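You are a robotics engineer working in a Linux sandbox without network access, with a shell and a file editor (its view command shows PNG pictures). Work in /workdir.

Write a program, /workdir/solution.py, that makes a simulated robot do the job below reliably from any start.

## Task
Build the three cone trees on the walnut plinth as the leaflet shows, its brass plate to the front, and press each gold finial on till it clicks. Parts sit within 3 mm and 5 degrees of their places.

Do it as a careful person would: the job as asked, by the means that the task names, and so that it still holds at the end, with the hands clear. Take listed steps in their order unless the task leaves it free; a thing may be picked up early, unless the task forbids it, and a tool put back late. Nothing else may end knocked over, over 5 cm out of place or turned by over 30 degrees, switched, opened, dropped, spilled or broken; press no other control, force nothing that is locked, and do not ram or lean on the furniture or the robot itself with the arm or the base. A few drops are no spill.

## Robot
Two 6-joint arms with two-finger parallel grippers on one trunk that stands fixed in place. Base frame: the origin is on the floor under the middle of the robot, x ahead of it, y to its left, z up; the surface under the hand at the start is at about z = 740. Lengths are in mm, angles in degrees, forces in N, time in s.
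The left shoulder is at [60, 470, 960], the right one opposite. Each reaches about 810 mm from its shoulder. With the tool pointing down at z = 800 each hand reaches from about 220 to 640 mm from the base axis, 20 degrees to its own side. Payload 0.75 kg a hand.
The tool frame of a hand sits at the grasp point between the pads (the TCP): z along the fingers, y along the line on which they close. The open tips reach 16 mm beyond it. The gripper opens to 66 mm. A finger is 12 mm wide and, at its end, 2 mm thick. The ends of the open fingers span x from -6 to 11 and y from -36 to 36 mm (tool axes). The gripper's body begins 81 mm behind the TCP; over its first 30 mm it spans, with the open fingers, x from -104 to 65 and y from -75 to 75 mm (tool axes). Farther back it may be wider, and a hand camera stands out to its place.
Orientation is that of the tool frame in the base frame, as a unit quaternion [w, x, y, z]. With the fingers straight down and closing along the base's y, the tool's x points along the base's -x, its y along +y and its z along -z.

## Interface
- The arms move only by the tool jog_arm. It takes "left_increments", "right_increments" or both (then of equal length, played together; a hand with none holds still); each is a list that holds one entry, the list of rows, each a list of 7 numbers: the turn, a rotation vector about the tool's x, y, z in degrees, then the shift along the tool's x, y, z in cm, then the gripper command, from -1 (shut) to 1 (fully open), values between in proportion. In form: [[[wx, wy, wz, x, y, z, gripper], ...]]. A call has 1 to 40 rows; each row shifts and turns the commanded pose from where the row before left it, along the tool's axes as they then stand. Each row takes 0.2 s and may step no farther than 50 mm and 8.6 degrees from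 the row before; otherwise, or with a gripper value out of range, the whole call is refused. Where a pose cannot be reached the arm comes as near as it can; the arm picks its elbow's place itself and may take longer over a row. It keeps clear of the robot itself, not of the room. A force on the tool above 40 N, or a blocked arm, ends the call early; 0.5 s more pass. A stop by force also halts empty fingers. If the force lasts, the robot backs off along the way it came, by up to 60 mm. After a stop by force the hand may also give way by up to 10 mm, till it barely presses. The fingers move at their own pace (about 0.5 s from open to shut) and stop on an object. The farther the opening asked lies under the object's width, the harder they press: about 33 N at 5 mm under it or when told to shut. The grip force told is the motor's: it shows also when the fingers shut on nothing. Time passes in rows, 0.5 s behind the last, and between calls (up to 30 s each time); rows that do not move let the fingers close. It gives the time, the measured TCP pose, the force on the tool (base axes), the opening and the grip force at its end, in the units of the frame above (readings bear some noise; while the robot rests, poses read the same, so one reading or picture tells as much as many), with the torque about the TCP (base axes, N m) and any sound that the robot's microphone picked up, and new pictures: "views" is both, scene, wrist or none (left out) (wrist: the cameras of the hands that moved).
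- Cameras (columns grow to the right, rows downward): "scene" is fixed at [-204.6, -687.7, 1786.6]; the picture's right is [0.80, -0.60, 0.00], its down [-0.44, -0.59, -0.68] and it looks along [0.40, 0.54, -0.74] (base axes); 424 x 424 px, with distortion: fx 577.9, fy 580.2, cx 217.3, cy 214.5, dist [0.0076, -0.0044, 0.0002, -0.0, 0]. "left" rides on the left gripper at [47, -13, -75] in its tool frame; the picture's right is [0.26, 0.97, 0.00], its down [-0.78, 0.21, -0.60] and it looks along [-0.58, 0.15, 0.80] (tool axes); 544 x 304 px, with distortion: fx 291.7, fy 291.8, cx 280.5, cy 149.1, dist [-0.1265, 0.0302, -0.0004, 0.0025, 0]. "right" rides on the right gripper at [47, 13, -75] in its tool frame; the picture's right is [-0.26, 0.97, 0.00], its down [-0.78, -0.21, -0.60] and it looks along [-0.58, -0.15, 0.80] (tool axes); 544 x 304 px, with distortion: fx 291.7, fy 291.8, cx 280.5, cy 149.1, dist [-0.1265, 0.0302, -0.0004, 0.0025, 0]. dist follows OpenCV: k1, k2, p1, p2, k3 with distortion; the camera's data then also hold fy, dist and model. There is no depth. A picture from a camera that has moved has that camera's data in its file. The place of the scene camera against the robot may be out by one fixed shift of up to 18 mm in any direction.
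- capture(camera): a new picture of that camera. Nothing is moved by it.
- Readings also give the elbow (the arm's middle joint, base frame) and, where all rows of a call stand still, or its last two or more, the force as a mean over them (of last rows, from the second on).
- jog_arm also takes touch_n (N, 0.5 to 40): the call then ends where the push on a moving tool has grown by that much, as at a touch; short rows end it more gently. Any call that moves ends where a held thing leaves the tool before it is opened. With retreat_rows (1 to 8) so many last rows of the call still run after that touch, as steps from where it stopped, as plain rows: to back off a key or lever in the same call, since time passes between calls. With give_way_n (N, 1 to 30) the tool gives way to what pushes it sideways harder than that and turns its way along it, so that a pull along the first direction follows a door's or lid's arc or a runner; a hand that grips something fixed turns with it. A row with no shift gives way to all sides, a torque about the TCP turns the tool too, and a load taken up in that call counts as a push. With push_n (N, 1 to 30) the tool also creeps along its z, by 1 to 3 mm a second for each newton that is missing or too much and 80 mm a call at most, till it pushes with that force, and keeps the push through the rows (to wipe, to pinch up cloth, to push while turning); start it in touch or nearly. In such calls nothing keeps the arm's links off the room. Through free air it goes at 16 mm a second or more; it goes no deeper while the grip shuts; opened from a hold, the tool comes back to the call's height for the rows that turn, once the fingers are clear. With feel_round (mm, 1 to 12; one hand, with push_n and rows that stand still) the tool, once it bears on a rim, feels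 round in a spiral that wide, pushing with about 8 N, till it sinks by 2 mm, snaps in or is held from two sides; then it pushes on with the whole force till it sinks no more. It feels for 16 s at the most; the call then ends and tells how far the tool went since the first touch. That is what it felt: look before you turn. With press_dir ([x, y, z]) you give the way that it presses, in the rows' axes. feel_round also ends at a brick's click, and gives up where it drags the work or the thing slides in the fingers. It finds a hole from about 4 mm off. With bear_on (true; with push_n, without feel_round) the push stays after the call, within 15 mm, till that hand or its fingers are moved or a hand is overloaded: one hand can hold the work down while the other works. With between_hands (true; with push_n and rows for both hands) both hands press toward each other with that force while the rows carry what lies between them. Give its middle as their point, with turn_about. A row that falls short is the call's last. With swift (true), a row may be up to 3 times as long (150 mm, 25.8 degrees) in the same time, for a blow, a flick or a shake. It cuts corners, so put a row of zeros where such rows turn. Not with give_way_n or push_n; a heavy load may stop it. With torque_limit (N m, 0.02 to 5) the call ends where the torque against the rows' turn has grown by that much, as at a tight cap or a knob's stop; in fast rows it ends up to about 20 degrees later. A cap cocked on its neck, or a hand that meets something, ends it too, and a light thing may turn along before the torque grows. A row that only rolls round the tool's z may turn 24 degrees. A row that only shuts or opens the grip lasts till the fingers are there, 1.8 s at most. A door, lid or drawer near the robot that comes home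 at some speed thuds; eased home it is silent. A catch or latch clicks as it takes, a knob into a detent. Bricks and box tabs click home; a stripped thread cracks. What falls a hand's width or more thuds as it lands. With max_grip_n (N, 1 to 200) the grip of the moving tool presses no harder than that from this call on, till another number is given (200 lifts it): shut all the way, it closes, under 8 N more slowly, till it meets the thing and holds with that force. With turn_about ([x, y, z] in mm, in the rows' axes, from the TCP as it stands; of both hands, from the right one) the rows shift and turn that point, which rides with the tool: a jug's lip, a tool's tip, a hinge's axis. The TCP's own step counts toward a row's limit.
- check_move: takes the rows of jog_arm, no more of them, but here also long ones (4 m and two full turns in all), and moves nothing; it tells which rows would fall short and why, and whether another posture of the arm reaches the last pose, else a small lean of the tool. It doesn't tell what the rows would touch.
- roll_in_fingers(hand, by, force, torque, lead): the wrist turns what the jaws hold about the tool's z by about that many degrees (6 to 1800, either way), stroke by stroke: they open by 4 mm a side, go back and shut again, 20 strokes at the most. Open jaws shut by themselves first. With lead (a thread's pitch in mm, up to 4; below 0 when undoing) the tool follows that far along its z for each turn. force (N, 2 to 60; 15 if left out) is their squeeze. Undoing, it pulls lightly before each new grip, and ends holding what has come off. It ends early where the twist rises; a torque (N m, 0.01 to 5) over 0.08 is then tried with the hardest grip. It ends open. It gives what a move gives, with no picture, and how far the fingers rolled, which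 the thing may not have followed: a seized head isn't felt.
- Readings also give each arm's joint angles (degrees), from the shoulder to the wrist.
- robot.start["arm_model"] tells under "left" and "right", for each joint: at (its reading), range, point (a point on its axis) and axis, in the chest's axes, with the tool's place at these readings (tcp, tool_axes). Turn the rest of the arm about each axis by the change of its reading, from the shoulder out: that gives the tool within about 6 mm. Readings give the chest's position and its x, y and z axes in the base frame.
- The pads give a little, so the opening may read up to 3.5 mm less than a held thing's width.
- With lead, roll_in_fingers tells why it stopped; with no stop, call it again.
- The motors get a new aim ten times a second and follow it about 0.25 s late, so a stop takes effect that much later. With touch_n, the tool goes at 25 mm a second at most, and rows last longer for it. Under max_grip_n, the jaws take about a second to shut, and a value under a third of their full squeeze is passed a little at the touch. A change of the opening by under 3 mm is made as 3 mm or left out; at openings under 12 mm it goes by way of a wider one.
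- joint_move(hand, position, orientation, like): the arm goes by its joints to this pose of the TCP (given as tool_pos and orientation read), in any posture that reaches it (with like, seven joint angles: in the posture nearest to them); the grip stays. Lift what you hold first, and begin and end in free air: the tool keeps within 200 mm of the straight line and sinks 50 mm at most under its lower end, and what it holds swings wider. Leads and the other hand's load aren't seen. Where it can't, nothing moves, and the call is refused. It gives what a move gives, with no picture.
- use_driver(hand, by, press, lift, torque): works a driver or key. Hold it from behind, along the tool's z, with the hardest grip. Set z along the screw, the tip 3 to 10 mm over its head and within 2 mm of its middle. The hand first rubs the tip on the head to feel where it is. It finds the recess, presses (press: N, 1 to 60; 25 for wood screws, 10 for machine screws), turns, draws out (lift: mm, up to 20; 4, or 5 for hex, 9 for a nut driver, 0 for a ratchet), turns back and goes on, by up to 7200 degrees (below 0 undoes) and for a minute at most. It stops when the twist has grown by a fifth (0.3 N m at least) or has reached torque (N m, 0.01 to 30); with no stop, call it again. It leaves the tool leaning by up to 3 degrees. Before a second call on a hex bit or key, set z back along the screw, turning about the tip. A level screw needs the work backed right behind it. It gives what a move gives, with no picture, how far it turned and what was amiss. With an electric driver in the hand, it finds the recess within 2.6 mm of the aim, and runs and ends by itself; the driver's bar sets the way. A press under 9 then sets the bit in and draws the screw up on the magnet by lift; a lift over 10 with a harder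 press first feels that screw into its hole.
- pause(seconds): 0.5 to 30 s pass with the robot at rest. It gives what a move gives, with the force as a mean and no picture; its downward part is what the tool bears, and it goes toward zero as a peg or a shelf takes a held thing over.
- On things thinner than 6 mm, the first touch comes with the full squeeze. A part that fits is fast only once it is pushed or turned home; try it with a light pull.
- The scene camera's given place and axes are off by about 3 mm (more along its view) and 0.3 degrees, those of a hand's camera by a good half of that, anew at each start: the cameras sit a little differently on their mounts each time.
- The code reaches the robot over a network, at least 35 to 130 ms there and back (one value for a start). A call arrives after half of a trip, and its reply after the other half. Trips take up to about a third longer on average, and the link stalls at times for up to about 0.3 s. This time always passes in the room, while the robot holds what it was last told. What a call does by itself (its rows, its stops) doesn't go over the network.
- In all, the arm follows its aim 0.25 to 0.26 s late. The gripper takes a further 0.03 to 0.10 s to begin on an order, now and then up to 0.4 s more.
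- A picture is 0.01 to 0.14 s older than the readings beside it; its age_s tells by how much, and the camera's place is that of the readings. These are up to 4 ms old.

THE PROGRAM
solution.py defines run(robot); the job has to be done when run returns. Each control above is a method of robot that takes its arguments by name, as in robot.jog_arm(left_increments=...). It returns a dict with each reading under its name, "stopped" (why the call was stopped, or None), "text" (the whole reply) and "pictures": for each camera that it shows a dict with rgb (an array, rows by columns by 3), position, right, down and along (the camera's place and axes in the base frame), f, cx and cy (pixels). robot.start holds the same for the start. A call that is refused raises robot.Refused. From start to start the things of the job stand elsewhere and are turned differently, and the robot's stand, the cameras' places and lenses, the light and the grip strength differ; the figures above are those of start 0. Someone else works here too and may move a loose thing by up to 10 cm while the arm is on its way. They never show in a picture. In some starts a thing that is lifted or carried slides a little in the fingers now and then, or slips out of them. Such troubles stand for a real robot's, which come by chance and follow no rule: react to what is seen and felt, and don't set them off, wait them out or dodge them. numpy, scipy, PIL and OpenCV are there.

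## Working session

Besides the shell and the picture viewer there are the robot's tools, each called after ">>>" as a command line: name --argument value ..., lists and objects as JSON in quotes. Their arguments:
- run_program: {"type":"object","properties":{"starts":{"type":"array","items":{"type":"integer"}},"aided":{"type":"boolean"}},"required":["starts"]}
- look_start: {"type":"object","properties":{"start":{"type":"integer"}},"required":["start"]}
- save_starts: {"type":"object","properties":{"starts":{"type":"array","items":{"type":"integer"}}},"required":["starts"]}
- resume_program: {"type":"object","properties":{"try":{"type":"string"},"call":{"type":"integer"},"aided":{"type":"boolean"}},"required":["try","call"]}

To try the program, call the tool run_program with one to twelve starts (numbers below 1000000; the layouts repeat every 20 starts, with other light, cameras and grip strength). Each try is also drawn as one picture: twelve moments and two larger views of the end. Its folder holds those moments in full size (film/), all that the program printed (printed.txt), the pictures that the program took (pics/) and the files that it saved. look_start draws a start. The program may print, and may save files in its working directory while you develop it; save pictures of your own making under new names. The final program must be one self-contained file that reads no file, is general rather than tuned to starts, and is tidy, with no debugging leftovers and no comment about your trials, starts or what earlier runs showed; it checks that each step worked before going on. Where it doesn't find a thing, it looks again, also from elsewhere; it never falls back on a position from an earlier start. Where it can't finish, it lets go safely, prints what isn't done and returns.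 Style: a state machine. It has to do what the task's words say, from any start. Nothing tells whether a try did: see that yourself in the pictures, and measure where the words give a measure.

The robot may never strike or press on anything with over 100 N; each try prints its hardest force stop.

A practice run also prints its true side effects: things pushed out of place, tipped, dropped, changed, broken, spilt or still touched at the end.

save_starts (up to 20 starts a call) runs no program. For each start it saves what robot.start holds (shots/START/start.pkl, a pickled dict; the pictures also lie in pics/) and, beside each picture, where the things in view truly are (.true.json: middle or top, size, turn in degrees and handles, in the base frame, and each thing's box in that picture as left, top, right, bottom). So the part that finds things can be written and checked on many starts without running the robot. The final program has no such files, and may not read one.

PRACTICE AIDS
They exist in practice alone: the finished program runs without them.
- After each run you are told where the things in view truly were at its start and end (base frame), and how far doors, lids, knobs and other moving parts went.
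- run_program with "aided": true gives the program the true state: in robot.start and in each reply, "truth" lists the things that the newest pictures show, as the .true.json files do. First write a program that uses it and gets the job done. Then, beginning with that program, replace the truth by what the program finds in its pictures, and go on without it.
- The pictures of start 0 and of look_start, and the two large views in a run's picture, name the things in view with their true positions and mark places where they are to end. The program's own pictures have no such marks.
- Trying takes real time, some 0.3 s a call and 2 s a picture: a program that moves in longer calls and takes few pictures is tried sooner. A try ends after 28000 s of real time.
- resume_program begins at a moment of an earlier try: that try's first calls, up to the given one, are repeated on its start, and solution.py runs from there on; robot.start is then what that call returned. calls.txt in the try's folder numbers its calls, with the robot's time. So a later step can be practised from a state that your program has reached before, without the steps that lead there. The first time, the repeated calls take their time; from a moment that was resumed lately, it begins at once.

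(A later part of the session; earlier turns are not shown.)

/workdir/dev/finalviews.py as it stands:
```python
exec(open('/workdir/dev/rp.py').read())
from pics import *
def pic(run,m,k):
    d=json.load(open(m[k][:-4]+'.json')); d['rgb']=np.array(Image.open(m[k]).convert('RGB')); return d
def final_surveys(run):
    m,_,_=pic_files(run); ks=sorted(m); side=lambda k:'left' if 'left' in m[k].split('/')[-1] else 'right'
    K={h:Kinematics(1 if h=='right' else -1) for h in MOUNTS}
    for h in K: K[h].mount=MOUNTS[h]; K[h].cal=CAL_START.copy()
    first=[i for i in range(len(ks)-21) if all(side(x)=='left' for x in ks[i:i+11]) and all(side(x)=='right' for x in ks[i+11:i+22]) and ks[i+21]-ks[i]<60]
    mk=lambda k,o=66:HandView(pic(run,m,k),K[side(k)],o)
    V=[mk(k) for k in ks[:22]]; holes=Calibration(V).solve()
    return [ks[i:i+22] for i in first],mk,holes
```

View /workdir/tmp/a.png

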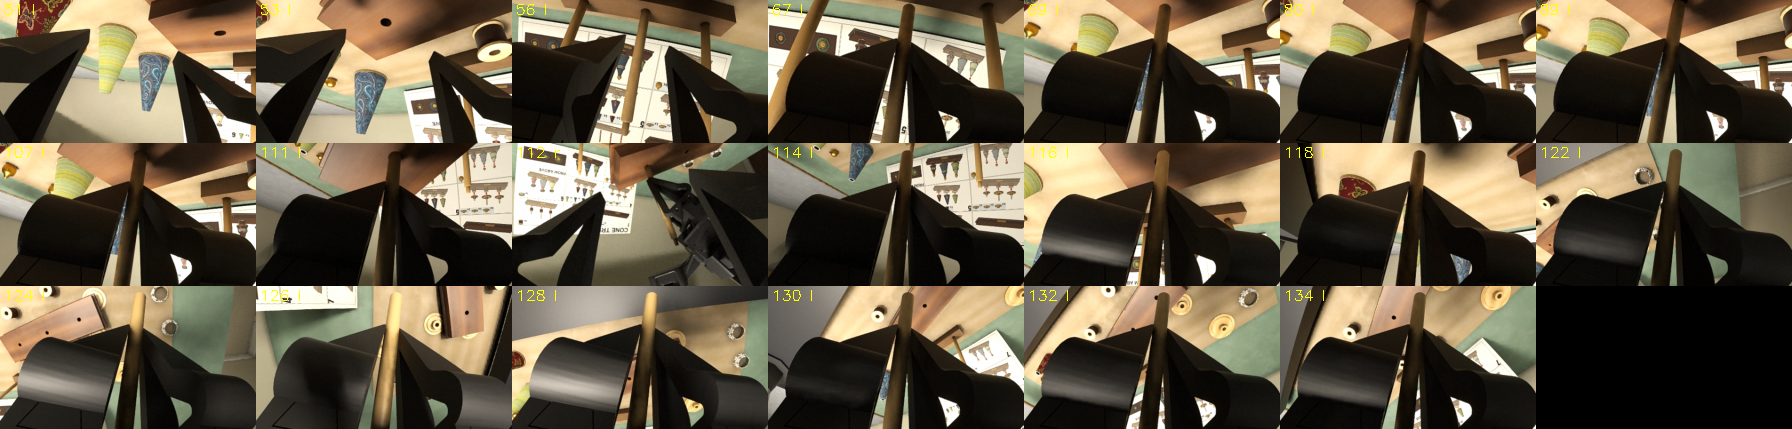

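```bash
cd /workdir && cmp solution.py tmp/solution_058.py && python3 dev/endcheck.py tmp/x.png 059_start881250 059_start881363 059_start881387; cat src/70_job*
```

```text
059_start881250 plinth moved [ 1.  -1.3] yaw 0.0 -> -0.0
  tree 0 cone [-0.2  0. ] s0.42 collar [-0.4  0. ] s0.83 collar dz 1.6 | finial [-0.1 -0.1  0.6] tilt 0.8 s0.54
  tree 1 cone [0.  1.7] s0.46 collar [0.1 1.5] s0.71 collar dz 0.9 | finial [-0.2  0.1  0.6] tilt 1.0 s0.53
  tree 2 cone [-1.4  0.6] s0.30 collar [-1.2  0.2] s0.66 collar dz 1.0 | finial [-0.2  0.1  1. ] tilt 0.5 s0.56
059_start881363 plinth moved [ 1.2 -0.3] yaw 0.1 -> 0.2
  tree 0 cone [-0.3 -1.9] s0.46 collar [-0.4 -1.8] s0.82 collar dz 0.2 | finial [-0.7 -0.4  0.2] tilt 0.1 s0.66
  tree 1 cone [-0.3 -1. ] s0.50 collar [-0.2 -0.5] s0.77 collar dz 0.8 | finial [0.1 0.  0.4] tilt 0.2 s0.68
  tree 2 cone [-0.3 -1. ] s0.37 collar [-0.2 -0.7] s0.70 collar dz 0.7 | finial [-0.  -0.4  0.3] tilt 0.6 s0.62
059_start881387 plinth moved [-0.2 -0.7] yaw 0.1 -> 0.2
  tree 0 cone [-0.4  1.3] s0.42 collar [-0.5  1.3] s0.84 collar dz 1.1 | finial [-0.7  0.7  0.4] tilt 0.1 s0.56
  tree 1 cone [ 0.2 -0.5] s0.48 collar [ 0.1 -0.4] s0.76 collar dz 0.4 | finial [-0.1  0.2  0.7] tilt 1.9 s0.62
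  tree 2 cone [-0.7 -1.3] s0.37 collar [-0.8 -1. ] s0.64 collar dz 2.5 | finial [-0.5  0.3  1.1] tilt 2.8 s0.62


# ----------------------------------------------------------------------------- the job

# Poses of the right hand (azimuth, lean, x, y, z); the left hand's are their mirror images.
PARK = (0, 0, 280, -480, 1070)
SURVEY = [(10, -10, 240, -470, 1040), (0, -20, 330, -310, 1070), (-70, -10, 480, -160, 1020),
          (20, -10, 220, -130, 1040), (60, 0, 280, -140, 1070), (60, -10, 310, -210, 1070),
          (90, -10, 300, -160, 1040), (120, -40, 350, -140, 1040), (120, 0, 460, -160, 1040),
          (90, 0, 470, -500, 1070), (110, -20, 300, -500, 1020)]
SHOW, WATCH = (45, 35, 345, -20, 1020), (45, 35, 255, -70, 1095)
SURVEY_PLAY = np.array([25, 8, 45, 45, 20])
# Parts with much play are centred while they still hang free, and slide the last bit by themselves.
LET_GO_OVER_SEAT = {"cone": 1.5, "collar": 5.0}
RELAY_COST = 7.0
MOST_TROUBLES = 16
PRESS_FORCES = (21, 25, 29, 29, 29)
LEAST_PINCH = 15.5
MOST_TOURS = 3
MOST_NUDGES = 14
NUDGE_FROM = 2.0
TOLERANCE = 3.0
SIDES = ("right", "middle", "left")


def posture(kin, azimuth, lean, x, y, z):
    return kin.joints(attitude(kin.side * azimuth, lean), np.array([x, kin.side * y, z], float))


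@dataclasses.dataclass
class Move:
    """A part's way: which hand takes it and how, and to which tree or resting pose it goes."""

    hand: Hand
    part: Part
    rot: np.ndarray
    opening: float
    tree: int = None
    rest: Pose = None
    near: np.ndarray = None
    views: list = None
    failures: int = 0
    at_tree: bool = False


class Job:
    """The state machine: each state is a method that returns the next."""

    def __init__(self, robot):
        self.hands = [Hand(robot, "left"), Hand(robot, "right")]
        self.scene = self.move = self.hold = None
        self.troubles = self.nudges = 0
        self.relays = self.tours = 0  # Both count from the last change to a tree.
        self.askew = []
        self.doubted = []
        self.presses = [0, 0, 0]
        self.rng = np.random.default_rng(0)

    def run(self):
        state = self.calibrate
        while state is not None:
            try:
                state = state()
            except Trouble as trouble:
                print("trouble:", trouble)
                self.troubles += 1
                state = self.recover if self.troubles <= MOST_TROUBLES + 4 else self.abandon if self.hold else None
        self.report()

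    def report(self):
        """Prints what is not done."""
        trees = self.scene.trees if self.scene else [[], [], []]
        for tree, (side, parts) in enumerate(zip(SIDES, trees)):
            if len(parts) < len(LEAFLET):
                print(f"not done: the {side} tree lacks", ", ".join(step[tree].name for step in LEAFLET[len(parts):]))
            elif tree not in self.scene.clicked:
                print(f"not done: the {side} tree's finial has not clicked")
        for tree, part in self.scene.askew(TOLERANCE) if self.scene else []:
            print(f"not done: the {SIDES[tree]} tree's {part.kind.name} stands off its place")

    # ------------------------------------------------------------------------- getting about

    def other(self, hand):
        return self.hands[hand is self.hands[0]]

    def obstacles(self, hand, parked=True):
        other = self.other(hand)
        q = posture(other.kin, *PARK) if parked else other.q
        return (self.scene.things() if self.scene else []) + ROBOT_BODY + arm_blocks(other.kin, q)

    def load_of(self, hand):
        return self.hold.load if self.hold and self.hold.hand is hand else None

    def space(self, hand):
        return Space(hand.kin, self.obstacles(hand, parked=False), hand.opening, self.load_of(hand))

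    def look(self, hand):
        return self.hold.look() if self.load_of(hand) else hand.look()

    def go(self, hand, q):
        if np.abs(q - hand.q).max() < 2:
            return
        for margin in (20, 10, 4):
            corners = self.space(hand).route(hand.q, q, margin)
            if corners is not None:
                return hand.travel(corners)
        raise Trouble(f"no free way for the {hand.name} hand")

    def park(self, hand):
        self.go(hand, posture(hand.kin, *PARK))

    def tour(self, look):
        """What look gives at each hand's survey poses, which shift after a tour in vain."""
        sights = []
        for hand in self.hands:
            self.park(hand)
        for hand in self.hands:
            for pose in SURVEY:
                shifts = self.rng.uniform(-1, 1, (8, 5)) * SURVEY_PLAY * min(self.tours, 1)
                options = [q for q in (posture(hand.kin, *(pose + shift)) for shift in shifts) if not np.isnan(q).any()]
                options = [q for q in options if self.space(hand).room(q[None])[0] > 24]
                if options:
                    self.go(hand, options[0])
                    sights.append((hand, look(hand)))
            self.park(hand)
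        self.tours += 1
        return sights

    def look_round(self, hand, marks, near, ignoring):
        """Views of some marks from two sides, taken close to a posture."""
        views = []
        self.park(self.other(hand))
        for q in vantages(self.space(hand), hand.view.from_tool(), marks, near, ignoring + [self.scene.plinth], self.rng):
            self.go(hand, q)
            views.append(self.look(hand))
        return views

    def gauge(self, hold):
        """Has the other hand see from the side how a rod sits in the fingers: its foot may be out of its own hand's sight."""
        hand, other = hold.hand, self.other(hold.hand)
        self.go(hand, posture(hand.kin, *SHOW))
        self.go(other, posture(other.kin, *WATCH))
        other.set_opening(FULL_OPENING)
        own, side = hand.look(), other.look()
        side.screens += own.screens
        pose, support = fit_pose(hold.kind.shape, hold.pose(), [own, side], (3, 3, 3, 4, 4, 0), hold.kind.grip)
        if support > LEAST_SUPPORT["rod"]:
            hold.gripped = pose.within(*own.tool)
        self.park(other)
        hold.look()

    def come_before(self, move):
        self.park(self.other(move.hand))
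        place = grip_pose(self.scene, move.part, move.rot)[0]
        self.go(move.hand, move.hand.joints(move.rot, place - STAND_OFF * move.rot[:, 2]))
        move.hand.set_opening(move.opening)

    def close_on(self, move):
        """Comes down on a part and closes the fingers."""
        hand, part, rot = move.hand, move.part, move.rot
        place = grip_pose(self.scene, part, rot)[0]
        for up, back in ((0.7, 18), (1, 0), (0.4, 0), (0, 0)):
            stage = place + up * DESCENT * UP - back * rot[:, 2]
            hand.slide(rot, stage)
            if np.linalg.norm(hand.pose()[1] - stage) > 10:
                hand.relax()
                raise Trouble(f"the fingers met something on their way to the {part.kind.name}")
        hand.settle(rot, place, 2.0, 2)
        hand.set_opening(0, rest=5, max_grip_n=part.kind.force)
        hold = Hold(hand, part)
        if not hold.firm():
            raise Trouble(f"the fingers missed the {part.kind.name}")
        return hold

    def let_go(self, move):
        """Opens the fingers and draws back."""
        move.hand.relax()
        move.hand.set_opening(move.part.kind.opening, rest=3)
        self.hold = None
        rot, pos = move.hand.pose()
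        move.hand.slide(rot, pos - STAND_OFF * rot[:, 2], rest=1)

    # ------------------------------------------------------------------------- planning

    def hover(self, hand, load, seat, entry):
        """The tool's rotation for bringing a load into a pose, and the posture in which it hangs over the entry."""
        for least in (SEATING_GAP, LAST_GAP):
            cost, rot = best_seating(hand.kin, self.obstacles(hand), load, seat, entry, least)
            if cost < np.inf:
                return rot, hand.joints(rot, entry + HOVER * UP - rot @ load.pose.foot)
        raise Trouble(f"no room to put the {load.kind.name} in its place")

    def check_room(self, seat, entry):
        """The tool's aim follows a part that turns in the fingers, which may leave the hand no room."""
        hold, hand = self.hold, self.hold.hand
        if seating_costs(hand.kin, self.obstacles(hand), hold.load, seat, entry, hold.rot[None], LAST_GAP)[0] == np.inf:
            raise Trouble(f"the {hold.kind.name} has turned in the fingers")

    def resting_place(self, hand, load, lying, onward=lambda part: 0.0):
        """The best free pose on the board to leave a load in; onward gives the cost of going on from there."""
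        board, kind, things = self.scene.board, load.kind, self.obstacles(hand)
        least, best = np.inf, None
        for x, y, azimuth, drop in self.rng.uniform((-150, -330, 0, -20), (150, 330, 360, 9), (400 if lying else 150, 4)):
            drop = max(drop, 0)
            spot = board.middle + board.rot @ [x, y, 4 + drop]
            left = Part(kind, kind.lying(spot, azimuth) if lying else Pose(spot))
            if gaps(left.surface(), things).min() > 22:
                cost = best_seating(hand.kin, things, load, left.pose, left.pose.foot)[0] + 3 * drop
                cost += onward(left) if cost < least else 0
                if cost < least:
                    least, best = cost, left.pose
        if best is None:
            raise Trouble(f"no spot to put the {kind.name} down")
        return best

    def plan_move(self, parts, kinds):
        """The easiest of the moves that take loose parts to the trees, directly or by way of the board."""
        scene, ways = self.scene, list(itertools.product(self.hands, LEANS))

        def picks_of(part, numbers=range(len(ways)), slants=(0,)):
            return [best_pick(hand.kin, self.obstacles(hand), scene, part, lean, slants)
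                    for hand, lean in (ways[i] for i in numbers)]

        def seat_cost(tree, hand, lean):
            things = [thing for thing in self.obstacles(hand) if thing not in parts]
            load, amiss = planned_load(kinds[tree], lean, False), planned_load(kinds[tree], lean, True)
            cost = best_seating(hand.kin, things, load, *scene.way_onto(tree))[0]
            tight = cost < np.inf and best_seating(hand.kin, things, amiss, *scene.way_onto(tree), LAST_GAP)[0] == np.inf
            return cost + abs(lean - LEANS[0]) / 12 + 3 * tight

        picks = {part: picks_of(part) for part in parts}
        pick_costs = {part: np.array([pick[0] for pick in picks[part]]) for part in parts}
        fetches = {part: picks[part] if pick_costs[part].min() < np.inf else picks_of(part, slants=SLANTS) for part in parts}
        fetch_costs = {part: np.array([pick[0] for pick in fetches[part]]) for part in parts}
        seat_costs = {tree: np.array([seat_cost(tree, *way) for way in ways]) for tree in kinds}
        pairs = [(part, tree) for part in parts for tree, kind in kinds.items()
                 if part.kind.name == kind.name and scene.threaded_on(part) in (None, tree)]
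        direct = {(part, tree): (pick_costs[part] + seat_costs[tree]).min() for part, tree in pairs}
        relayed = {(part, tree): fetch_costs[part].min() + seat_costs[tree].min() + RELAY_COST * 3 ** self.relays
                   + 50 * (part.kind.role == "rod" and part.stands()) for part, tree in pairs}
        costs = {pair: min(direct[pair], relayed[pair], 200) for pair in pairs}
        orders = itertools.permutations(parts + [None] * (len(kinds) - len(parts)))
        order = min(orders, key=lambda order: sum(costs.get(pair, 1000) for pair in zip(order, kinds)))
        part, tree = min(zip(order, kinds), key=lambda pair: costs.get(pair, 1000) - 100 * (
            pair in costs and scene.threaded_on(pair[0]) is not None))
        if costs.get((part, tree), 200) == 200:
            raise Trouble(f"no {kinds[tree].role} can be reached")
        part.kind = kinds[tree]
        if direct[part, tree] <= relayed[part, tree]:
            way = (pick_costs[part] + seat_costs[tree]).argmin()
            return Move(ways[way][0], part, *picks[part][way][1:], tree=tree)
        lying = not part.stands() or part.kind.role == "rod"
        way, takers = fetch_costs[part].argmin(), np.argsort(seat_costs[tree])[:8 if lying else 2]
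        move = Move(ways[way][0], part, *fetches[part][way][1:])
        move.rest = self.resting_place(move.hand, self.coming_load(move), lying, lambda left: min(
            pick[0] + seat_costs[tree][i] for i, pick in zip(takers, picks_of(left, takers))))
        self.relays += 1
        return move

    def coming_load(self, move):
        return Part(move.part.kind, move.part.pose.within(move.rot, grip_pose(self.scene, move.part, move.rot)[0]))

    def plan_press(self, tree):
        finial = self.scene.trees[tree][-1]
        ways = [best_press(hand.kin, self.obstacles(hand), finial) for hand in self.hands]
        way = np.argmin([cost for cost, _ in ways])
        if ways[way][0] == np.inf:
            raise Trouble("a finial cannot be reached")
        return Move(self.hands[way], finial, ways[way][1], finial.kind.opening, tree=tree)

    def plan_nudge(self, tree, part):
        ways = list(itertools.product(self.hands, LEANS))
        picks = [best_pick(hand.kin, self.obstacles(hand), self.scene, part, lean) for hand, lean in ways]
        way = np.argmin([pick[0] + lean / 30 for pick, (_, lean) in zip(picks, ways)])
        if picks[way][0] == np.inf:
            raise Trouble(f"a {part.kind.name} cannot be reached")
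        return Move(ways[way][0], part, *picks[way][1:], tree=tree)

    # ------------------------------------------------------------------------- states

    def calibrate(self):
        """Looks the table over, finds the arms' errors from those pictures, and then the parts."""
        pictures = self.tour(Hand.picture)
        for hand in self.hands:
            hand.fix_mount()
        for hand in self.hands:
            hand.kin.cal = CAL_START.copy()
        views = [HandView(picture, hand.kin, hand.opening) for hand, picture in pictures]
        holes = Calibration(views).solve()
        for (hand, _), view in zip(pictures, views):
            hand.view = view
        self.scene = Scene(holes, Plan(views, *TABLE_AREA))
        return self.choose

    def survey(self):
        """Looks the table over again."""
        scene, move, held = self.scene, self.move, self.hold and self.hold.load
        plan = Plan([view for _, view in self.tour(self.look)], *TABLE_AREA)
        scene.see_trees(plan)
        scene.take_stock(plan, held)
        due = move and scene.wanted().get(move.tree) is move.part.kind
        if held:
            return self.carry if due or move.tree is None else self.set_aside
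        lost = due and move.at_tree and scene.missing(move.part.kind.role)
        return self.inspect if lost and self.tours < MOST_TOURS else self.choose

    def choose(self):
        """Picks the next move of the leaflet's present step."""
        scene, kinds = self.scene, self.scene.wanted()
        self.move = None
        for tree, parts in enumerate(scene.trees):
            if len(parts) == len(LEAFLET) and tree not in scene.clicked and self.presses[tree] < len(PRESS_FORCES):
                self.presses[tree] += 1
                self.move = self.plan_press(tree)
                return self.press
        if not kinds:
            return self.review
        role = next(iter(kinds.values())).role
        if role == "cone" and len(kinds) == 3 and not self.tours:
            return self.survey  # The close fits may have shifted the plinth.
        parts = [part for part in scene.loose if part.kind.role == role]
        if len(parts) < len(kinds) and self.tours < (2 if parts else MOST_TOURS):
            raise Trouble(f"a {role} was not found")
        if not parts:
            return self.finish
        self.move = self.plan_move(parts, kinds)
        in_the_way = scene.threaded_on(self.move.part) is not None
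        return self.approach if self.move.tree is None or in_the_way else self.sight

    def sight(self):
        """Measures the top of the tree from two sides, with the hand that is going to work there."""
        scene, move, hand, tree = self.scene, self.move, self.move.hand, self.move.tree
        seat, top = scene.way_onto(tree)
        move.near = self.hover(hand, self.load_of(hand) or self.coming_load(move), seat, top)[1]
        marks = top + np.vstack([[0, 0, 0], 11 * RING[::8]] + [[0, 0, 7], [0, 0, -12], [0, 0, -22]] * bool(scene.trees[tree]))
        move.views = self.look_round(hand, marks, move.near, scene.trees[tree])
        scene.see_top(tree, move.views)
        return self.mate if self.hold else self.approach

    def approach(self):
        """Brings the hand before the part and measures it from there."""
        hand, part = self.move.hand, self.move.part
        self.come_before(self.move)
        spread = (2, 2, 0.5, 0.5, 0.5, 0) if part.stands() else (2, 2, 0.5, 1, 1, 4)
        pose, support = fit_pose(part.kind.shape, part.pose, [hand.look()], spread, part.kind.grip)
        # Edges can be faint in the hand's shadow, so a part that a new survey has found at the same spot is believed.
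        found_again = any(np.linalg.norm(part.middle() - spot) < 5 for spot in self.doubted)
        if support < (0.09 if found_again else LEAST_SUPPORT[part.kind.role]):
            self.doubted.append(part.middle())
            raise Trouble(f"the {part.kind.name} was not seen where it had been")
        part.pose = pose
        return self.grasp

    def grasp(self):
        """Takes the part and lifts it."""
        scene, part, hold = self.scene, self.move.part, self.close_on(self.move)
        scene.loose.remove(part)
        self.hold, foot, tree = hold, hold.pose().foot, scene.threaded_on(part)
        if tree is not None:
            hold.rise(max(scene.way_onto(tree)[1][2] + HOVER, foot[2] + 10))
        elif part.kind.role == "rod" and part.stands():
            hold.rise(foot[2] + LIFT)
        else:
            hold.move(foot + LIFT * UP, step=8.0)
        return self.carry

    def carry(self):
        """Sees how the part sits in the fingers."""
        move, hold, before = self.move, self.hold, self.hold.gripped
        hold.look()
        if not hold.firm():
            raise Trouble(f"the {hold.kind.name} has slipped")
        if hold.kind.role == "rod" and (move.failures or hold.gripped is not before):
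            self.gauge(hold)
        return self.leave if move.tree is None else self.mate if move.views else self.sight

    def mate(self):
        """Threads the part onto its tree and lowers it; a finial is pressed as hard as the grip allows."""
        scene, hold, hand, tree = self.scene, self.hold, self.hold.hand, self.move.tree
        role = hold.kind.role
        hold.rot, q = self.hover(hand, hold.load, *scene.way_onto(tree))
        self.go(hand, q)
        self.move.at_tree, hand.clicked = True, False
        view = hold.check()
        if role == "finial":
            scene.see_top(tree, self.move.views + [view])
        seat, entry = scene.way_onto(tree)
        self.check_room(seat, entry)
        end = seat.foot + LET_GO_OVER_SEAT.get(role, 0) * UP
        if role in LET_GO_OVER_SEAT:
            start = entry + 5 * UP
            hold.move(start)
        else:
            start = hold.enter(entry)
        if role in ("spool", "disc"):
            start = hold.enter(entry - TENON_LENGTH * UP)
        self.check_room(seat, entry)
        if role == "finial":
            hold.check()  # On missing the rod's tip it also gives way, by turning in the fingers.
            hold.sink(start, start - 3.5 * UP, 2.5, 2)
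            hold.check()
            if hold.pose().foot[2] - end[2] < MOST_HEIGHT[role] and not hand.clicked:
                hold.press(end)
        elif hold.set_down(start, end) > (12 if role == "rod" else 5):
            raise Trouble(f"the {hold.kind.name} did not go all the way down")
        if role in LET_GO_OVER_SEAT:
            hold.centre(end)
        return self.release

    def leave(self):
        """Puts the part down on the board, or a rod back into the rack."""
        hold, rest = self.hold, self.move.rest
        slot = hold.kind.role == "rod" and rest.axis[2] > 0.7
        entry = rest.foot + 25 * slot * UP
        hold.rot, q = self.hover(hold.hand, hold.load, rest, entry)
        self.go(hold.hand, q)
        hold.check(rest.axis)
        self.check_room(rest, entry)
        hold.set_down(hold.enter(entry) if slot else entry + HOVER * UP, rest.foot)
        return self.release

    def release(self):
        """Lets the part go."""
        move = self.move
        self.let_go(move)
        if move.tree is not None:
            return self.inspect
        self.scene.loose.append(Part(move.part.kind, move.rest))
        return self.choose

    def inspect(self):
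        """Looks whether the part sits on its tree as it should; in doubt also from other sides."""
        scene, move, hand, tree, kind = self.scene, self.move, self.move.hand, self.move.tree, self.move.part.kind
        loose = [part for part in scene.loose if part is not move.part]
        supposed = [Part(kind, pose) for pose in scene.places_on(tree, kind)]
        scene.loose, views = loose + supposed, [hand.look()]
        part = scene.see_placed(tree, kind, views)
        if not (part and scene.sits(tree, part, views)):
            middle = (part or supposed[0]).pose.at(kind.grip)
            marks = middle + np.vstack([[0, 0, 0], kind.width / 2 * RING[::8], 35 * UP * (kind.role == "cone")])
            views += self.look_round(hand, marks, move.near, scene.trees[tree] + supposed)
            part = scene.see_placed(tree, kind, views)
        scene.loose = loose
        if part is None:
            raise Trouble(f"the {kind.name} is not on its tree")
        if kind.role == "finial" and hand.clicked:
            scene.clicked.add(tree)
        elif not scene.sits(tree, part, views):
            scene.loose.append(part)
            self.troubles += 1
            return self.choose if self.troubles <= MOST_TROUBLES else self.finish
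        scene.trees[tree].append(part)
        self.relays = self.tours = 0
        return self.choose

    def press(self):
        """Pinches a finial that has not yet clicked and presses it home, harder with each try."""
        scene, move, hand, finial, rot = self.scene, self.move, self.move.hand, self.move.part, self.move.rot
        self.park(self.other(hand))
        move.near = hand.joints(rot, press_pose(finial, rot) + OVER_SPIKE * UP)
        self.go(hand, move.near)
        hand.set_opening(move.opening)
        scene.loose.append(scene.trees[move.tree].pop())
        move.at_tree, hand.clicked = True, False
        finial.pose, support = fit_pose(FINIAL, finial.pose, [hand.look()], (2.5, 2.5, 1, 1, 1, 0), BALL)
        if support > LEAST_SUPPORT["finial"]:
            place = press_pose(finial, rot)
            for above in (12, 6, 3, 0):
                hand.slide(rot, place + above * UP)
            hand.settle(rot, place, (2, 2, 1), 12)
            hand.relax()
            with contextlib.suppress(Trouble):
                hand.set_opening(0, rest=5, max_grip_n=finial.kind.force)
                if hand.opening > LEAST_PINCH:
                    hand.press(rot, hand.pose()[1], PINCHED_BALL, PRESS_FORCES[self.presses[move.tree] - 1], 3)
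            hand.set_opening(move.opening, rest=3)
            hand.slide(rot, place + OVER_SPIKE * UP, rest=1)
        return self.inspect

    def review(self):
        """Has the finished trees surveyed, and what stands off its hole straightened, till nothing does."""
        if not self.tours:
            return self.survey
        self.askew = self.scene.askew(NUDGE_FROM)
        return self.straighten if self.askew and self.nudges < MOST_NUDGES else self.finish

    def straighten(self):
        """Takes hold of a cone or finial on its tree and brings it right over the hole."""
        tree, part = self.askew.pop(0)
        self.nudges, self.tours = self.nudges + 1, 0
        self.move = self.plan_nudge(tree, part)
        self.come_before(self.move)
        hold = self.close_on(self.move)
        hold.centre(self.scene.holes[tree] * [1, 1, 0] + (hold.pose().foot[2] + 1) * UP)
        self.let_go(self.move)
        return self.straighten if self.askew else self.review

    def back_off(self, hand):
        """Takes a hand straight out of where it works: up if it holds a part, else open and backward."""
        hand.send([], rest=3)
        if self.hold and not self.hold.firm():
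            self.hold = None
        if self.hold is None:
            hand.set_opening(min(hand.opening + 14, self.move.opening), rest=3)
        rot, pos = hand.pose()
        close = self.space(hand).room(hand.q[None])[0] < 12
        if close and self.hold:
            self.hold.rot, foot = rot, self.hold.pose().foot
            tree = self.scene.threaded_on(Part(self.hold.kind, self.hold.pose()))
            clear = max(BOARD_TOP + LIFT, foot[2] + HOVER) if tree is None else self.scene.way_onto(tree)[1][2] + HOVER
            self.hold.rise(max(clear, foot[2] + 5))
        elif close:
            hand.slide(rot, pos - STAND_OFF * rot[:, 2])
        rot, pos = hand.pose()
        shifts = np.array([up * UP - back * rot[:, 2] for up in (110, 70) for back in (0, 40, 80)])
        _, gap = self.space(hand).along(rot, pos + np.linspace(0.25, 1, 4)[:, None] * shifts[:, None])
        if pos[2] < 900 and gap.max() > 8 and self.hold is None:
            hand.slide(rot, pos + shifts[np.argmax(gap > 8)], step=20.0)

    def recover(self):
        """Gets clear after a trouble, and then tries again, puts the part down or looks about."""
        move, last = self.move, self.troubles > MOST_TROUBLES
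        if self.hold and move.at_tree and move.hand.clicked:
            return self.release
        if move:
            self.back_off(move.hand)
            move.failures, move.views = move.failures + 1, None
        if self.hold and (last or move.failures > 2):
            return self.set_aside
        if last:
            return self.finish
        if self.hold and move.failures == 1:
            return self.carry
        return self.survey if self.scene else self.calibrate

    def set_aside(self):
        """Chooses a place to put the held part down: a rod's slot in the rack, or a free spot on the board."""
        move, part, rod = self.move, self.move.part, self.hold.kind.role == "rod"
        if rod and part.stands() and self.scene.threaded_on(part) is None:
            move.rest = part.pose
        else:
            try:
                move.rest = self.resting_place(move.hand, self.hold.load, lying=rod)
            except Trouble:
                move.rest = self.resting_place(move.hand, self.hold.load, lying=True)
        move.tree, move.at_tree = None, False
        return self.carry

    def abandon(self):
        """Lowers a part that could not be put anywhere till it bears on something, and lets it go there."""
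        hold, hand = self.hold, self.hold.hand
        height = self.space(hand).measure(hand.q[None])[1][0] - TABLE_TOP
        self.hold, hold.rot, foot = None, hand.pose()[0], hold.pose().foot
        with contextlib.suppress(Trouble):
            hold.sink(foot, foot - height * UP, 8, 2)
        self.let_go(self.move)
        return self.finish

    def finish(self):
        for hand in self.hands:
            self.park(hand)


def run(robot):
    Job(robot).run()
```

View /workdir/tmp/x.png

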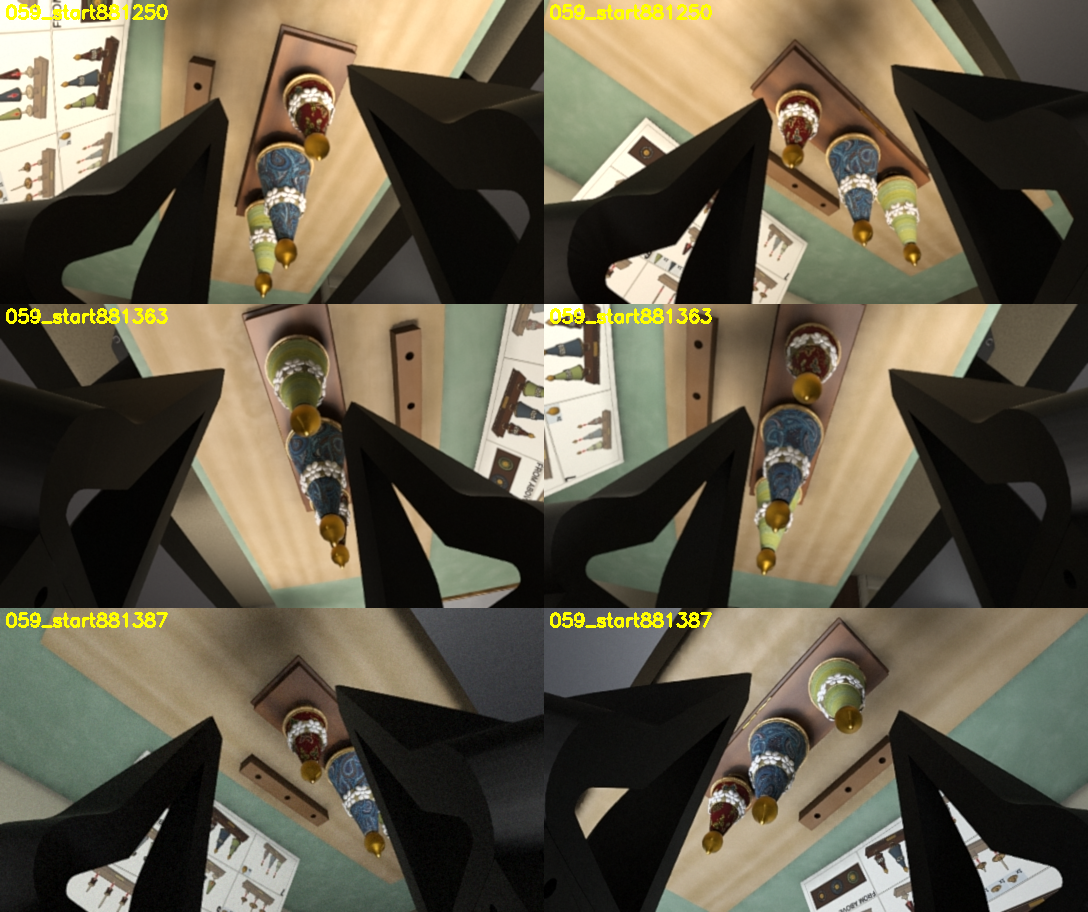

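```bash
cd /workdir && ls | head -30; ls -d */059_start881412 059_start881412 2>/dev/null; D=$(find . -maxdepth 3 -name 059_start881412 | head -1); echo $D; ls $D; cat $D/printed.txt | head -30; sed -n '88,114p' $D/calls.txt | cut -c1-330; cat src/65_hold*
```

```text
__pycache__
build.sh
dev
pics
resume.sh
runs
shots
solution.py
src
start0
tmp
tools_m.py
runs/059_start881412
./runs/059_start881412
calls.txt
film
film.png
pics
printed.txt
solution.py
trouble: the short rod did not go all the way down
trouble: the tree was not seen
trouble: the short rod has slid in the fingers
trouble: the short rod is not on its tree
trouble: the tree was not seen
trouble: the long rod did not go on
trouble: the tree was not seen
trouble: the long rod has slid in the fingers
trouble: the tree was not seen
trouble: the tree was not seen
trouble: the tree was not seen
trouble: the tree was not seen
trouble: the tree was not seen
trouble: the tree was not seen
trouble: the tree was not seen
trouble: the tree was not seen
trouble: the tree was not seen
not done: the right tree lacks short rod, spool, small disc, brocade cone, collar, finial
not done: the middle tree lacks long rod, spool, large disc, paisley cone, collar, finial
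not done: the left tree lacks medium rod, spool, medium disc, striped cone, collar, finial
88 143.5 s jog_arm
89 143.6 s capture
90 144.4 s jog_arm
91 145.3 s jog_arm
92 146.1 s jog_arm
93 146.9 s jog_arm
94 147.8 s jog_arm
95 148.6 s jog_arm
96 149.4 s jog_arm
97 150.5 s jog_arm
98 151.7 s jog_arm
99 152.7 s jog_arm
100 154.0 s jog_arm
101 155.2 s jog_arm
102 156.4 s jog_arm
103 157.7 s jog_arm
104 158.9 s jog_arm
105 160.3 s jog_arm
106 162.0 s jog_arm
107 162.1 s capture
108 165.0 s jog_arm
109 169.2 s jog_arm
110 170.2 s jog_arm
111 170.4 s capture
112 170.5 s capture
113 174.8 s jog_arm
114 174.9 s capture


# ----------------------------------------------------------------------------- a part in the hand

IN_HAND = (0.8, 0.7, 0.8, 0.4, 0.8, 0.4)
ASLANT = (2.0, 1.5, 3.0, 8.0, 2.0, 4.0)
SLID = (4.0, 0.7, 4.0, 1.0, 6.0, 1.0)
# Offsets to try at a mouth: along the camera's line of sight, which it judges worst, and across it.
PECKS = [(0, 0), (1.4, 0), (-1.4, 0), (0, 1.3), (0, -1.3), (2.9, 0), (-2.9, 0)]


class Hold:
    """A part in a hand's fingers; its moves are those of the part's foot."""

    def __init__(self, hand, part):
        self.hand, self.kind = hand, part.kind
        self.rot, pos = hand.pose()
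        pose = part.pose.within(self.rot, pos)
        # The pads square a part up, but one that is taken aslant may jam on the way.
        self.spread, squared = (ASLANT, [1, 0.5, 1]) if abs(pose.axis[1]) > 0.12 else (IN_HAND, [1, 0, 1])
        axis = unit(pose.axis * squared)
        self.gripped = Pose(pose.at(self.kind.grip) * squared - self.kind.grip * axis, axis)
        self.load = Part(self.kind, self.gripped)

    def look(self):
        """A picture, in which the part's place in the fingers is measured anew."""
        view = self.hand.look()
        shape, views, pivot = self.kind.shape, [view.from_tool()], self.kind.grip
        pose, support = fit_pose(shape, self.gripped, views, self.spread, pivot)
        # A finial's ball fits its outline however it is turned.
        doubt = 90 if support < 0.12 or shape is FINIAL else 45 if support < 0.38 else 0
        guesses = [self.gripped.stepped(np.array([0, 0, 0, 0, swing, 0.0]), pivot) for swing in range(-doubt, doubt + 1, 15)]
        slid, better = best_fit(shape, guesses, views, SLID, pivot)
        if better > max(support + 0.12, 0.35):
            pose = self.gripped = slid
        self.load.pose = pose
        self.hand.view = view.past(Solid(self.load.surface()), *view.tool)
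        return self.hand.view

    def firm(self):
        """Whether the fingers' opening tells that the part is between them."""
        return abs(self.hand.opening - self.kind.width) < 4.8

    def pose(self):
        return self.load.pose.moved(*self.hand.pose())

    def check(self, axis=UP):
        """Looks at the part, and aims the tool so that the part's axis is the given one."""
        view = self.look()
        now = self.rot @ self.load.pose.axis
        tilt = angle_between(now, axis)
        if not self.firm() or tilt > (3 if self.kind.role == "rod" else 12):
            raise Trouble(f"the {self.kind.name} has slid in the fingers")
        if tilt > 0.7:
            self.rot = turn(tilt * unit(np.cross(now, axis))) @ self.rot
        return view

    def tool_place(self, foot):
        return foot - self.rot @ self.load.pose.foot

    def move(self, foot, **options):
        self.hand.slide(self.rot, self.tool_place(foot), **options)

    def rise(self, height):
        """Draws the part straight up till its foot is at that height."""
        foot = self.pose().foot
        for z in np.linspace(foot[2], height, max(int((height - foot[2]) / 10), 0) + 2)[1:]:
            self.move(foot * [1, 1, 0] + z * UP, step=5.0)

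    def sink(self, start, end, step, patience):
        """Works the foot down a line to its end; False once it makes no headway so many times."""
        aim = lowest = self.pose().foot[2]
        stalls, strain = 0, np.zeros(6)
        while lowest > end[2] and stalls < patience:
            urge = 2.0 * max(stalls - 1, 0)
            aim = max(aim - step, lowest - max(step, 6) - urge, end[2] - 3.5 - urge)
            foot = end + (start - end) * np.clip((aim - end[2]) / (start[2] - end[2]), 0, 1)
            self.move(foot * [1, 1, 0] + aim * UP, step=5.0, free=False)
            height = self.pose().foot[2]
            reached, wanted = (self.hand.joints(self.rot, self.tool_place(foot * [1, 1, 0] + z * UP)) for z in (height, aim))
            made_up = self.hand.make_up(0.45, (wanted - reached) * np.clip(1 - (lowest - height) / step, 0, 1))
            stalls = stalls + (height > aim + 3) if height > lowest - 0.8 else 0
            strain = strain + made_up if stalls else np.zeros(6)
            lowest = min(lowest, height)
        self.hand.lead = self.hand.lead + strain
        return lowest <= end[2]

    def enter(self, mouth):
        """Pecks about a mouth till the foot passes it; gives the place at which it did."""
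        self.move(mouth + min(self.pose().foot[2] - mouth[2], 8) * UP)
        for along, across in PECKS:
            spot = mouth + along * np.cross(self.rot[:, 1], UP) + across * self.rot[:, 1] * [1, 1, 0]
            for above in (5, 2.5):
                self.move(spot + above * UP)
            if self.sink(spot, spot - 4 * UP, 2.5, 3):
                return spot - 4 * UP
            self.move(spot + 5 * UP, free=False)
            self.check()
        raise Trouble(f"the {self.kind.name} did not go on")

    def set_down(self, start, seat):
        """Lowers the part till it is on its seat or bears on something; gives its height over the seat."""
        near = seat + (start - seat) * min(0.9, 8 / (start[2] - seat[2]))
        if self.sink(start, near, 8, 5):
            self.sink(near, seat + UP, 2.5, 2)
        return self.pose().foot[2] - seat[2]

    def press(self, seat):
        """Presses the part down as hard as the fingers' friction allows."""
        self.hand.press(self.rot, self.tool_place(seat), self.load.pose.at(self.kind.grip), 18, 1.8)

    def centre(self, foot):
        """Corrects till the foot hangs just at a place."""
        for _ in range(12):
            if np.linalg.norm((self.pose().foot - foot) * [1, 1, 0.3]) < 0.7:
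                break
            self.move(foot)
```

```bash
cd /workdir && cat src/60_plan* | sed -n 1,220p
```

```text
# ----------------------------------------------------------------------------- choosing postures

AZIMUTHS = np.arange(-180, 180, 6.0)
LEANS = (35, 25, 45, 55, 70, 90, 18, 10)
# Sideways tilts of the hand, for fetching a part out of a tight spot.
SLANTS = (-24, -16, -9, 9, 16, 24)
STAND_OFF = 65.0
DESCENT = 6.0
HOVER = 17.0
LIFT = 45.0
PAD_MIDDLE = 3.0
SEATING_GAP, LAST_GAP = 5.5, 0.5
LEAN_PLAY, DEPTH_PLAY = 2.5, 2.5
# Fingertips that pinch a finial above its widest part can push harder than by friction alone.
PINCHED_BALL = np.array([3.5, 0.0, 20.8])
OVER_SPIKE = 22.0


def way_cost(q, gap, least=2.5):
    """Prefers room, and postures away from full stretch and from the joints' limits."""
    q = np.nan_to_num(q)
    excess = [(60 - q[..., 2]) / 22, (32 - q[..., 4]) / 9, (q[..., 4] - 105) / 9, np.abs(q[..., 3]) / 45,
              (np.abs(q[..., 5]) - 60) / 50]
    strain = sum(np.maximum(term, 0) ** 2 for term in excess).max(1)
    return np.where(gap >= least, strain + (np.maximum(12 - gap, 0) / 4) ** 2, np.inf)


def grip_pose(scene, part, rot):
    """Where the tool stands when it grips a part with that rotation, and by how much the floor holds it up."""
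    kind = part.kind
    deeper = kind.width / 2 * np.abs(rot[..., 1] @ part.pose.axis)
    place = part.pose.at(kind.grip - deeper[..., None]) - rot @ [PAD_MIDDLE, 0, kind.depth]
    halves = np.outer([-1, 1], [kind.width / 2, kind.opening / 2 + 2]).ravel()
    tips = box((-1, 8), halves, (16.5,)) @ np.swapaxes(rot, -1, -2) + place[..., None, :]
    raised = np.maximum((scene.floor_at(tips) - 1.5 - tips[..., 2]).max(-1), 0)
    return place + raised[..., None] * UP, raised


def press_pose(finial, rot):
    return finial.pose.at(BALL) - rot @ PINCHED_BALL


def planned_load(kind, lean, amiss):
    """A part as it would sit in the fingers, in the tool's axes: as planned, or a little amiss."""
    axis = UP @ attitude(0, lean - amiss * LEAN_PLAY)
    return Part(kind, Pose([PAD_MIDDLE, 0, kind.depth - amiss * DEPTH_PLAY] - kind.grip * axis, axis))


def best_pick(kin, things, scene, part, lean, slants=(0,)):
    """The cost of the best way to pick a part up, with the tool's rotation and the fingers' opening."""
    kind = part.kind
    azimuths, slants = (grid.ravel() for grid in np.meshgrid(AZIMUTHS, slants))
    rots = frame_of(part.pose.axis) @ about(2, azimuths) @ about(0, slants) @ attitude(0, lean)
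    places, raised = grip_pose(scene, part, rots)
    ups, backs = np.array([0, 1, 0.6, 0])[:, None] * DESCENT, np.array([0, 0, 0.4, 1])[:, None] * STAND_OFF
    ways = places[:, None] + ups * UP - backs * rots[:, None, :, 2]
    others = [thing for thing in things if thing is not part]
    if not part.stands() and part.bounds()[0][2] > PLINTH_TOP - 8:
        others = [thing for thing in others if thing is not scene.plinth]
    floor = TABLE_TOP - 3
    lifts = places[:, None] + np.array([[0, 0, 20], [0, 0, LIFT]])
    lifting = Space(kin, others, kind.width).along(rots[:, None], lifts, floor)[1]
    picks = []
    for opening, penalty in ((kind.opening, 0.0), (kind.width + 11, 2.5)):
        q, gap = Space(kin, others, opening).along(rots[:, None], ways, floor)
        own = Space(kin, [part], opening).along(rots[:, None], ways, floor)[1]
        gap = np.where((own > 1.5) & (raised < 6.5), np.minimum(gap, lifting), -1)
        cost = way_cost(q, gap) + (raised / 2.5) ** 2 + (slants / 10) ** 2 + penalty
        picks.append((cost.min(), rots[cost.argmin()], opening))
    return min(picks, key=lambda pick: pick[0])


def seating_costs(kin, things, load, seat, entry, rots, least):
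    """For some rotations of the tool, the cost of lowering a load from entry into a pose and of drawing back."""
    places = np.linspace(entry + HOVER * UP, seat.foot + 2 * UP, 5) - (rots @ load.pose.foot)[:, None]
    retreat = places[:, -1:] - np.array([[0.3], [0.65], [1]]) * STAND_OFF * rots[:, None, :, 2]
    ways = np.concatenate([places, retreat], 1)
    return way_cost(*Space(kin, things, load.kind.opening).along(rots[:, None], ways, BOARD_TOP - 1), least)


def best_seating(kin, things, load, seat, entry, least=SEATING_GAP):
    """The cost of the best way to lower a load from entry into a pose, and the tool's rotation."""
    forward = unit(np.cross([0, 1, 0], load.pose.axis))
    upright = np.array([forward, np.cross(load.pose.axis, forward), load.pose.axis])
    rots = frame_of(seat.axis) @ about(2, AZIMUTHS) @ upright
    cost = seating_costs(kin, things, load, seat, entry, rots, least)
    return cost.min(), rots[cost.argmin()]


def best_press(kin, things, finial):
    """The cost of the best way to press a finial home, and the tool's rotation."""
    azimuths, leans = (grid.ravel() for grid in np.meshgrid(AZIMUTHS, np.arange(0, 25, 3)))
    rots = attitude(azimuths, leans)
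    ways = press_pose(finial, rots)[:, None] + np.outer([0, OVER_SPIKE], UP)
    others = [thing for thing in things if thing is not finial]
    q, gap = Space(kin, others, finial.kind.opening).along(rots[:, None], ways)
    cost = way_cost(q, gap) + (leans / 9) ** 2 + np.nan_to_num(q[:, 0, 5] / 60) ** 2
    return cost.min(), rots[cost.argmin()]


def vantages(space, eye, marks, near, ignoring, rng):
    """Up to two postures, close to a given one, from which the camera sees the marks from different sides.

    eye is the camera's view in the tool's axes."""
    swing, lean, reach, u, v = rng.uniform((-65, 0, 100, 0.12, 0.15), (65, 42, 210, 0.88, 0.85), (1200, 5)).T
    across = space.kin.pose(near)[0][:, 1]
    rots = attitude(np.degrees(np.arctan2(-across[0], across[1])) + swing, lean)
    spots = eye.eye + reach[:, None] * eye.rays(np.column_stack([u, v]) * eye.size)
    places = marks[0] - (rots @ spots[..., None])[..., 0]
    seen = eye.sees((marks - places[:, None]) @ rots, 8).mean(1)
    keep = np.flatnonzero(seen > 0.5)
    q, gap = space.along(rots[keep, None], places[keep, None])
    keep, q, gap = keep[gap > 14], q[gap > 14], gap[gap > 14]
    if not len(keep):
        return []
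    eyes = places[keep] + rots[keep] @ eye.eye
    lines = marks + np.linspace(0.05, 0.8, 16)[:, None, None, None] * (eyes[:, None] - marks)
    hidden = (gaps(lines, [thing for thing in space.things if thing not in ignoring]) < 1).any(0).mean(1)
    effort = np.linalg.norm((q[:, 0] - near) * JOINT_LEVERS, axis=1)
    cost = 12 * (1 - seen[keep] + hidden) + 0.5 * way_cost(q, gap - 10) + reach[keep] / 100 + effort / 300
    bearings = unit(eyes - marks[0])
    first = cost.argmin()
    apart = np.degrees(np.arccos(np.clip(bearings @ bearings[first], -1, 1)))
    second = (cost + (np.maximum(40 - apart, 0) / 16) ** 2).argmin()
    return [q[i, 0] for i in dict.fromkeys((second, first))]
```

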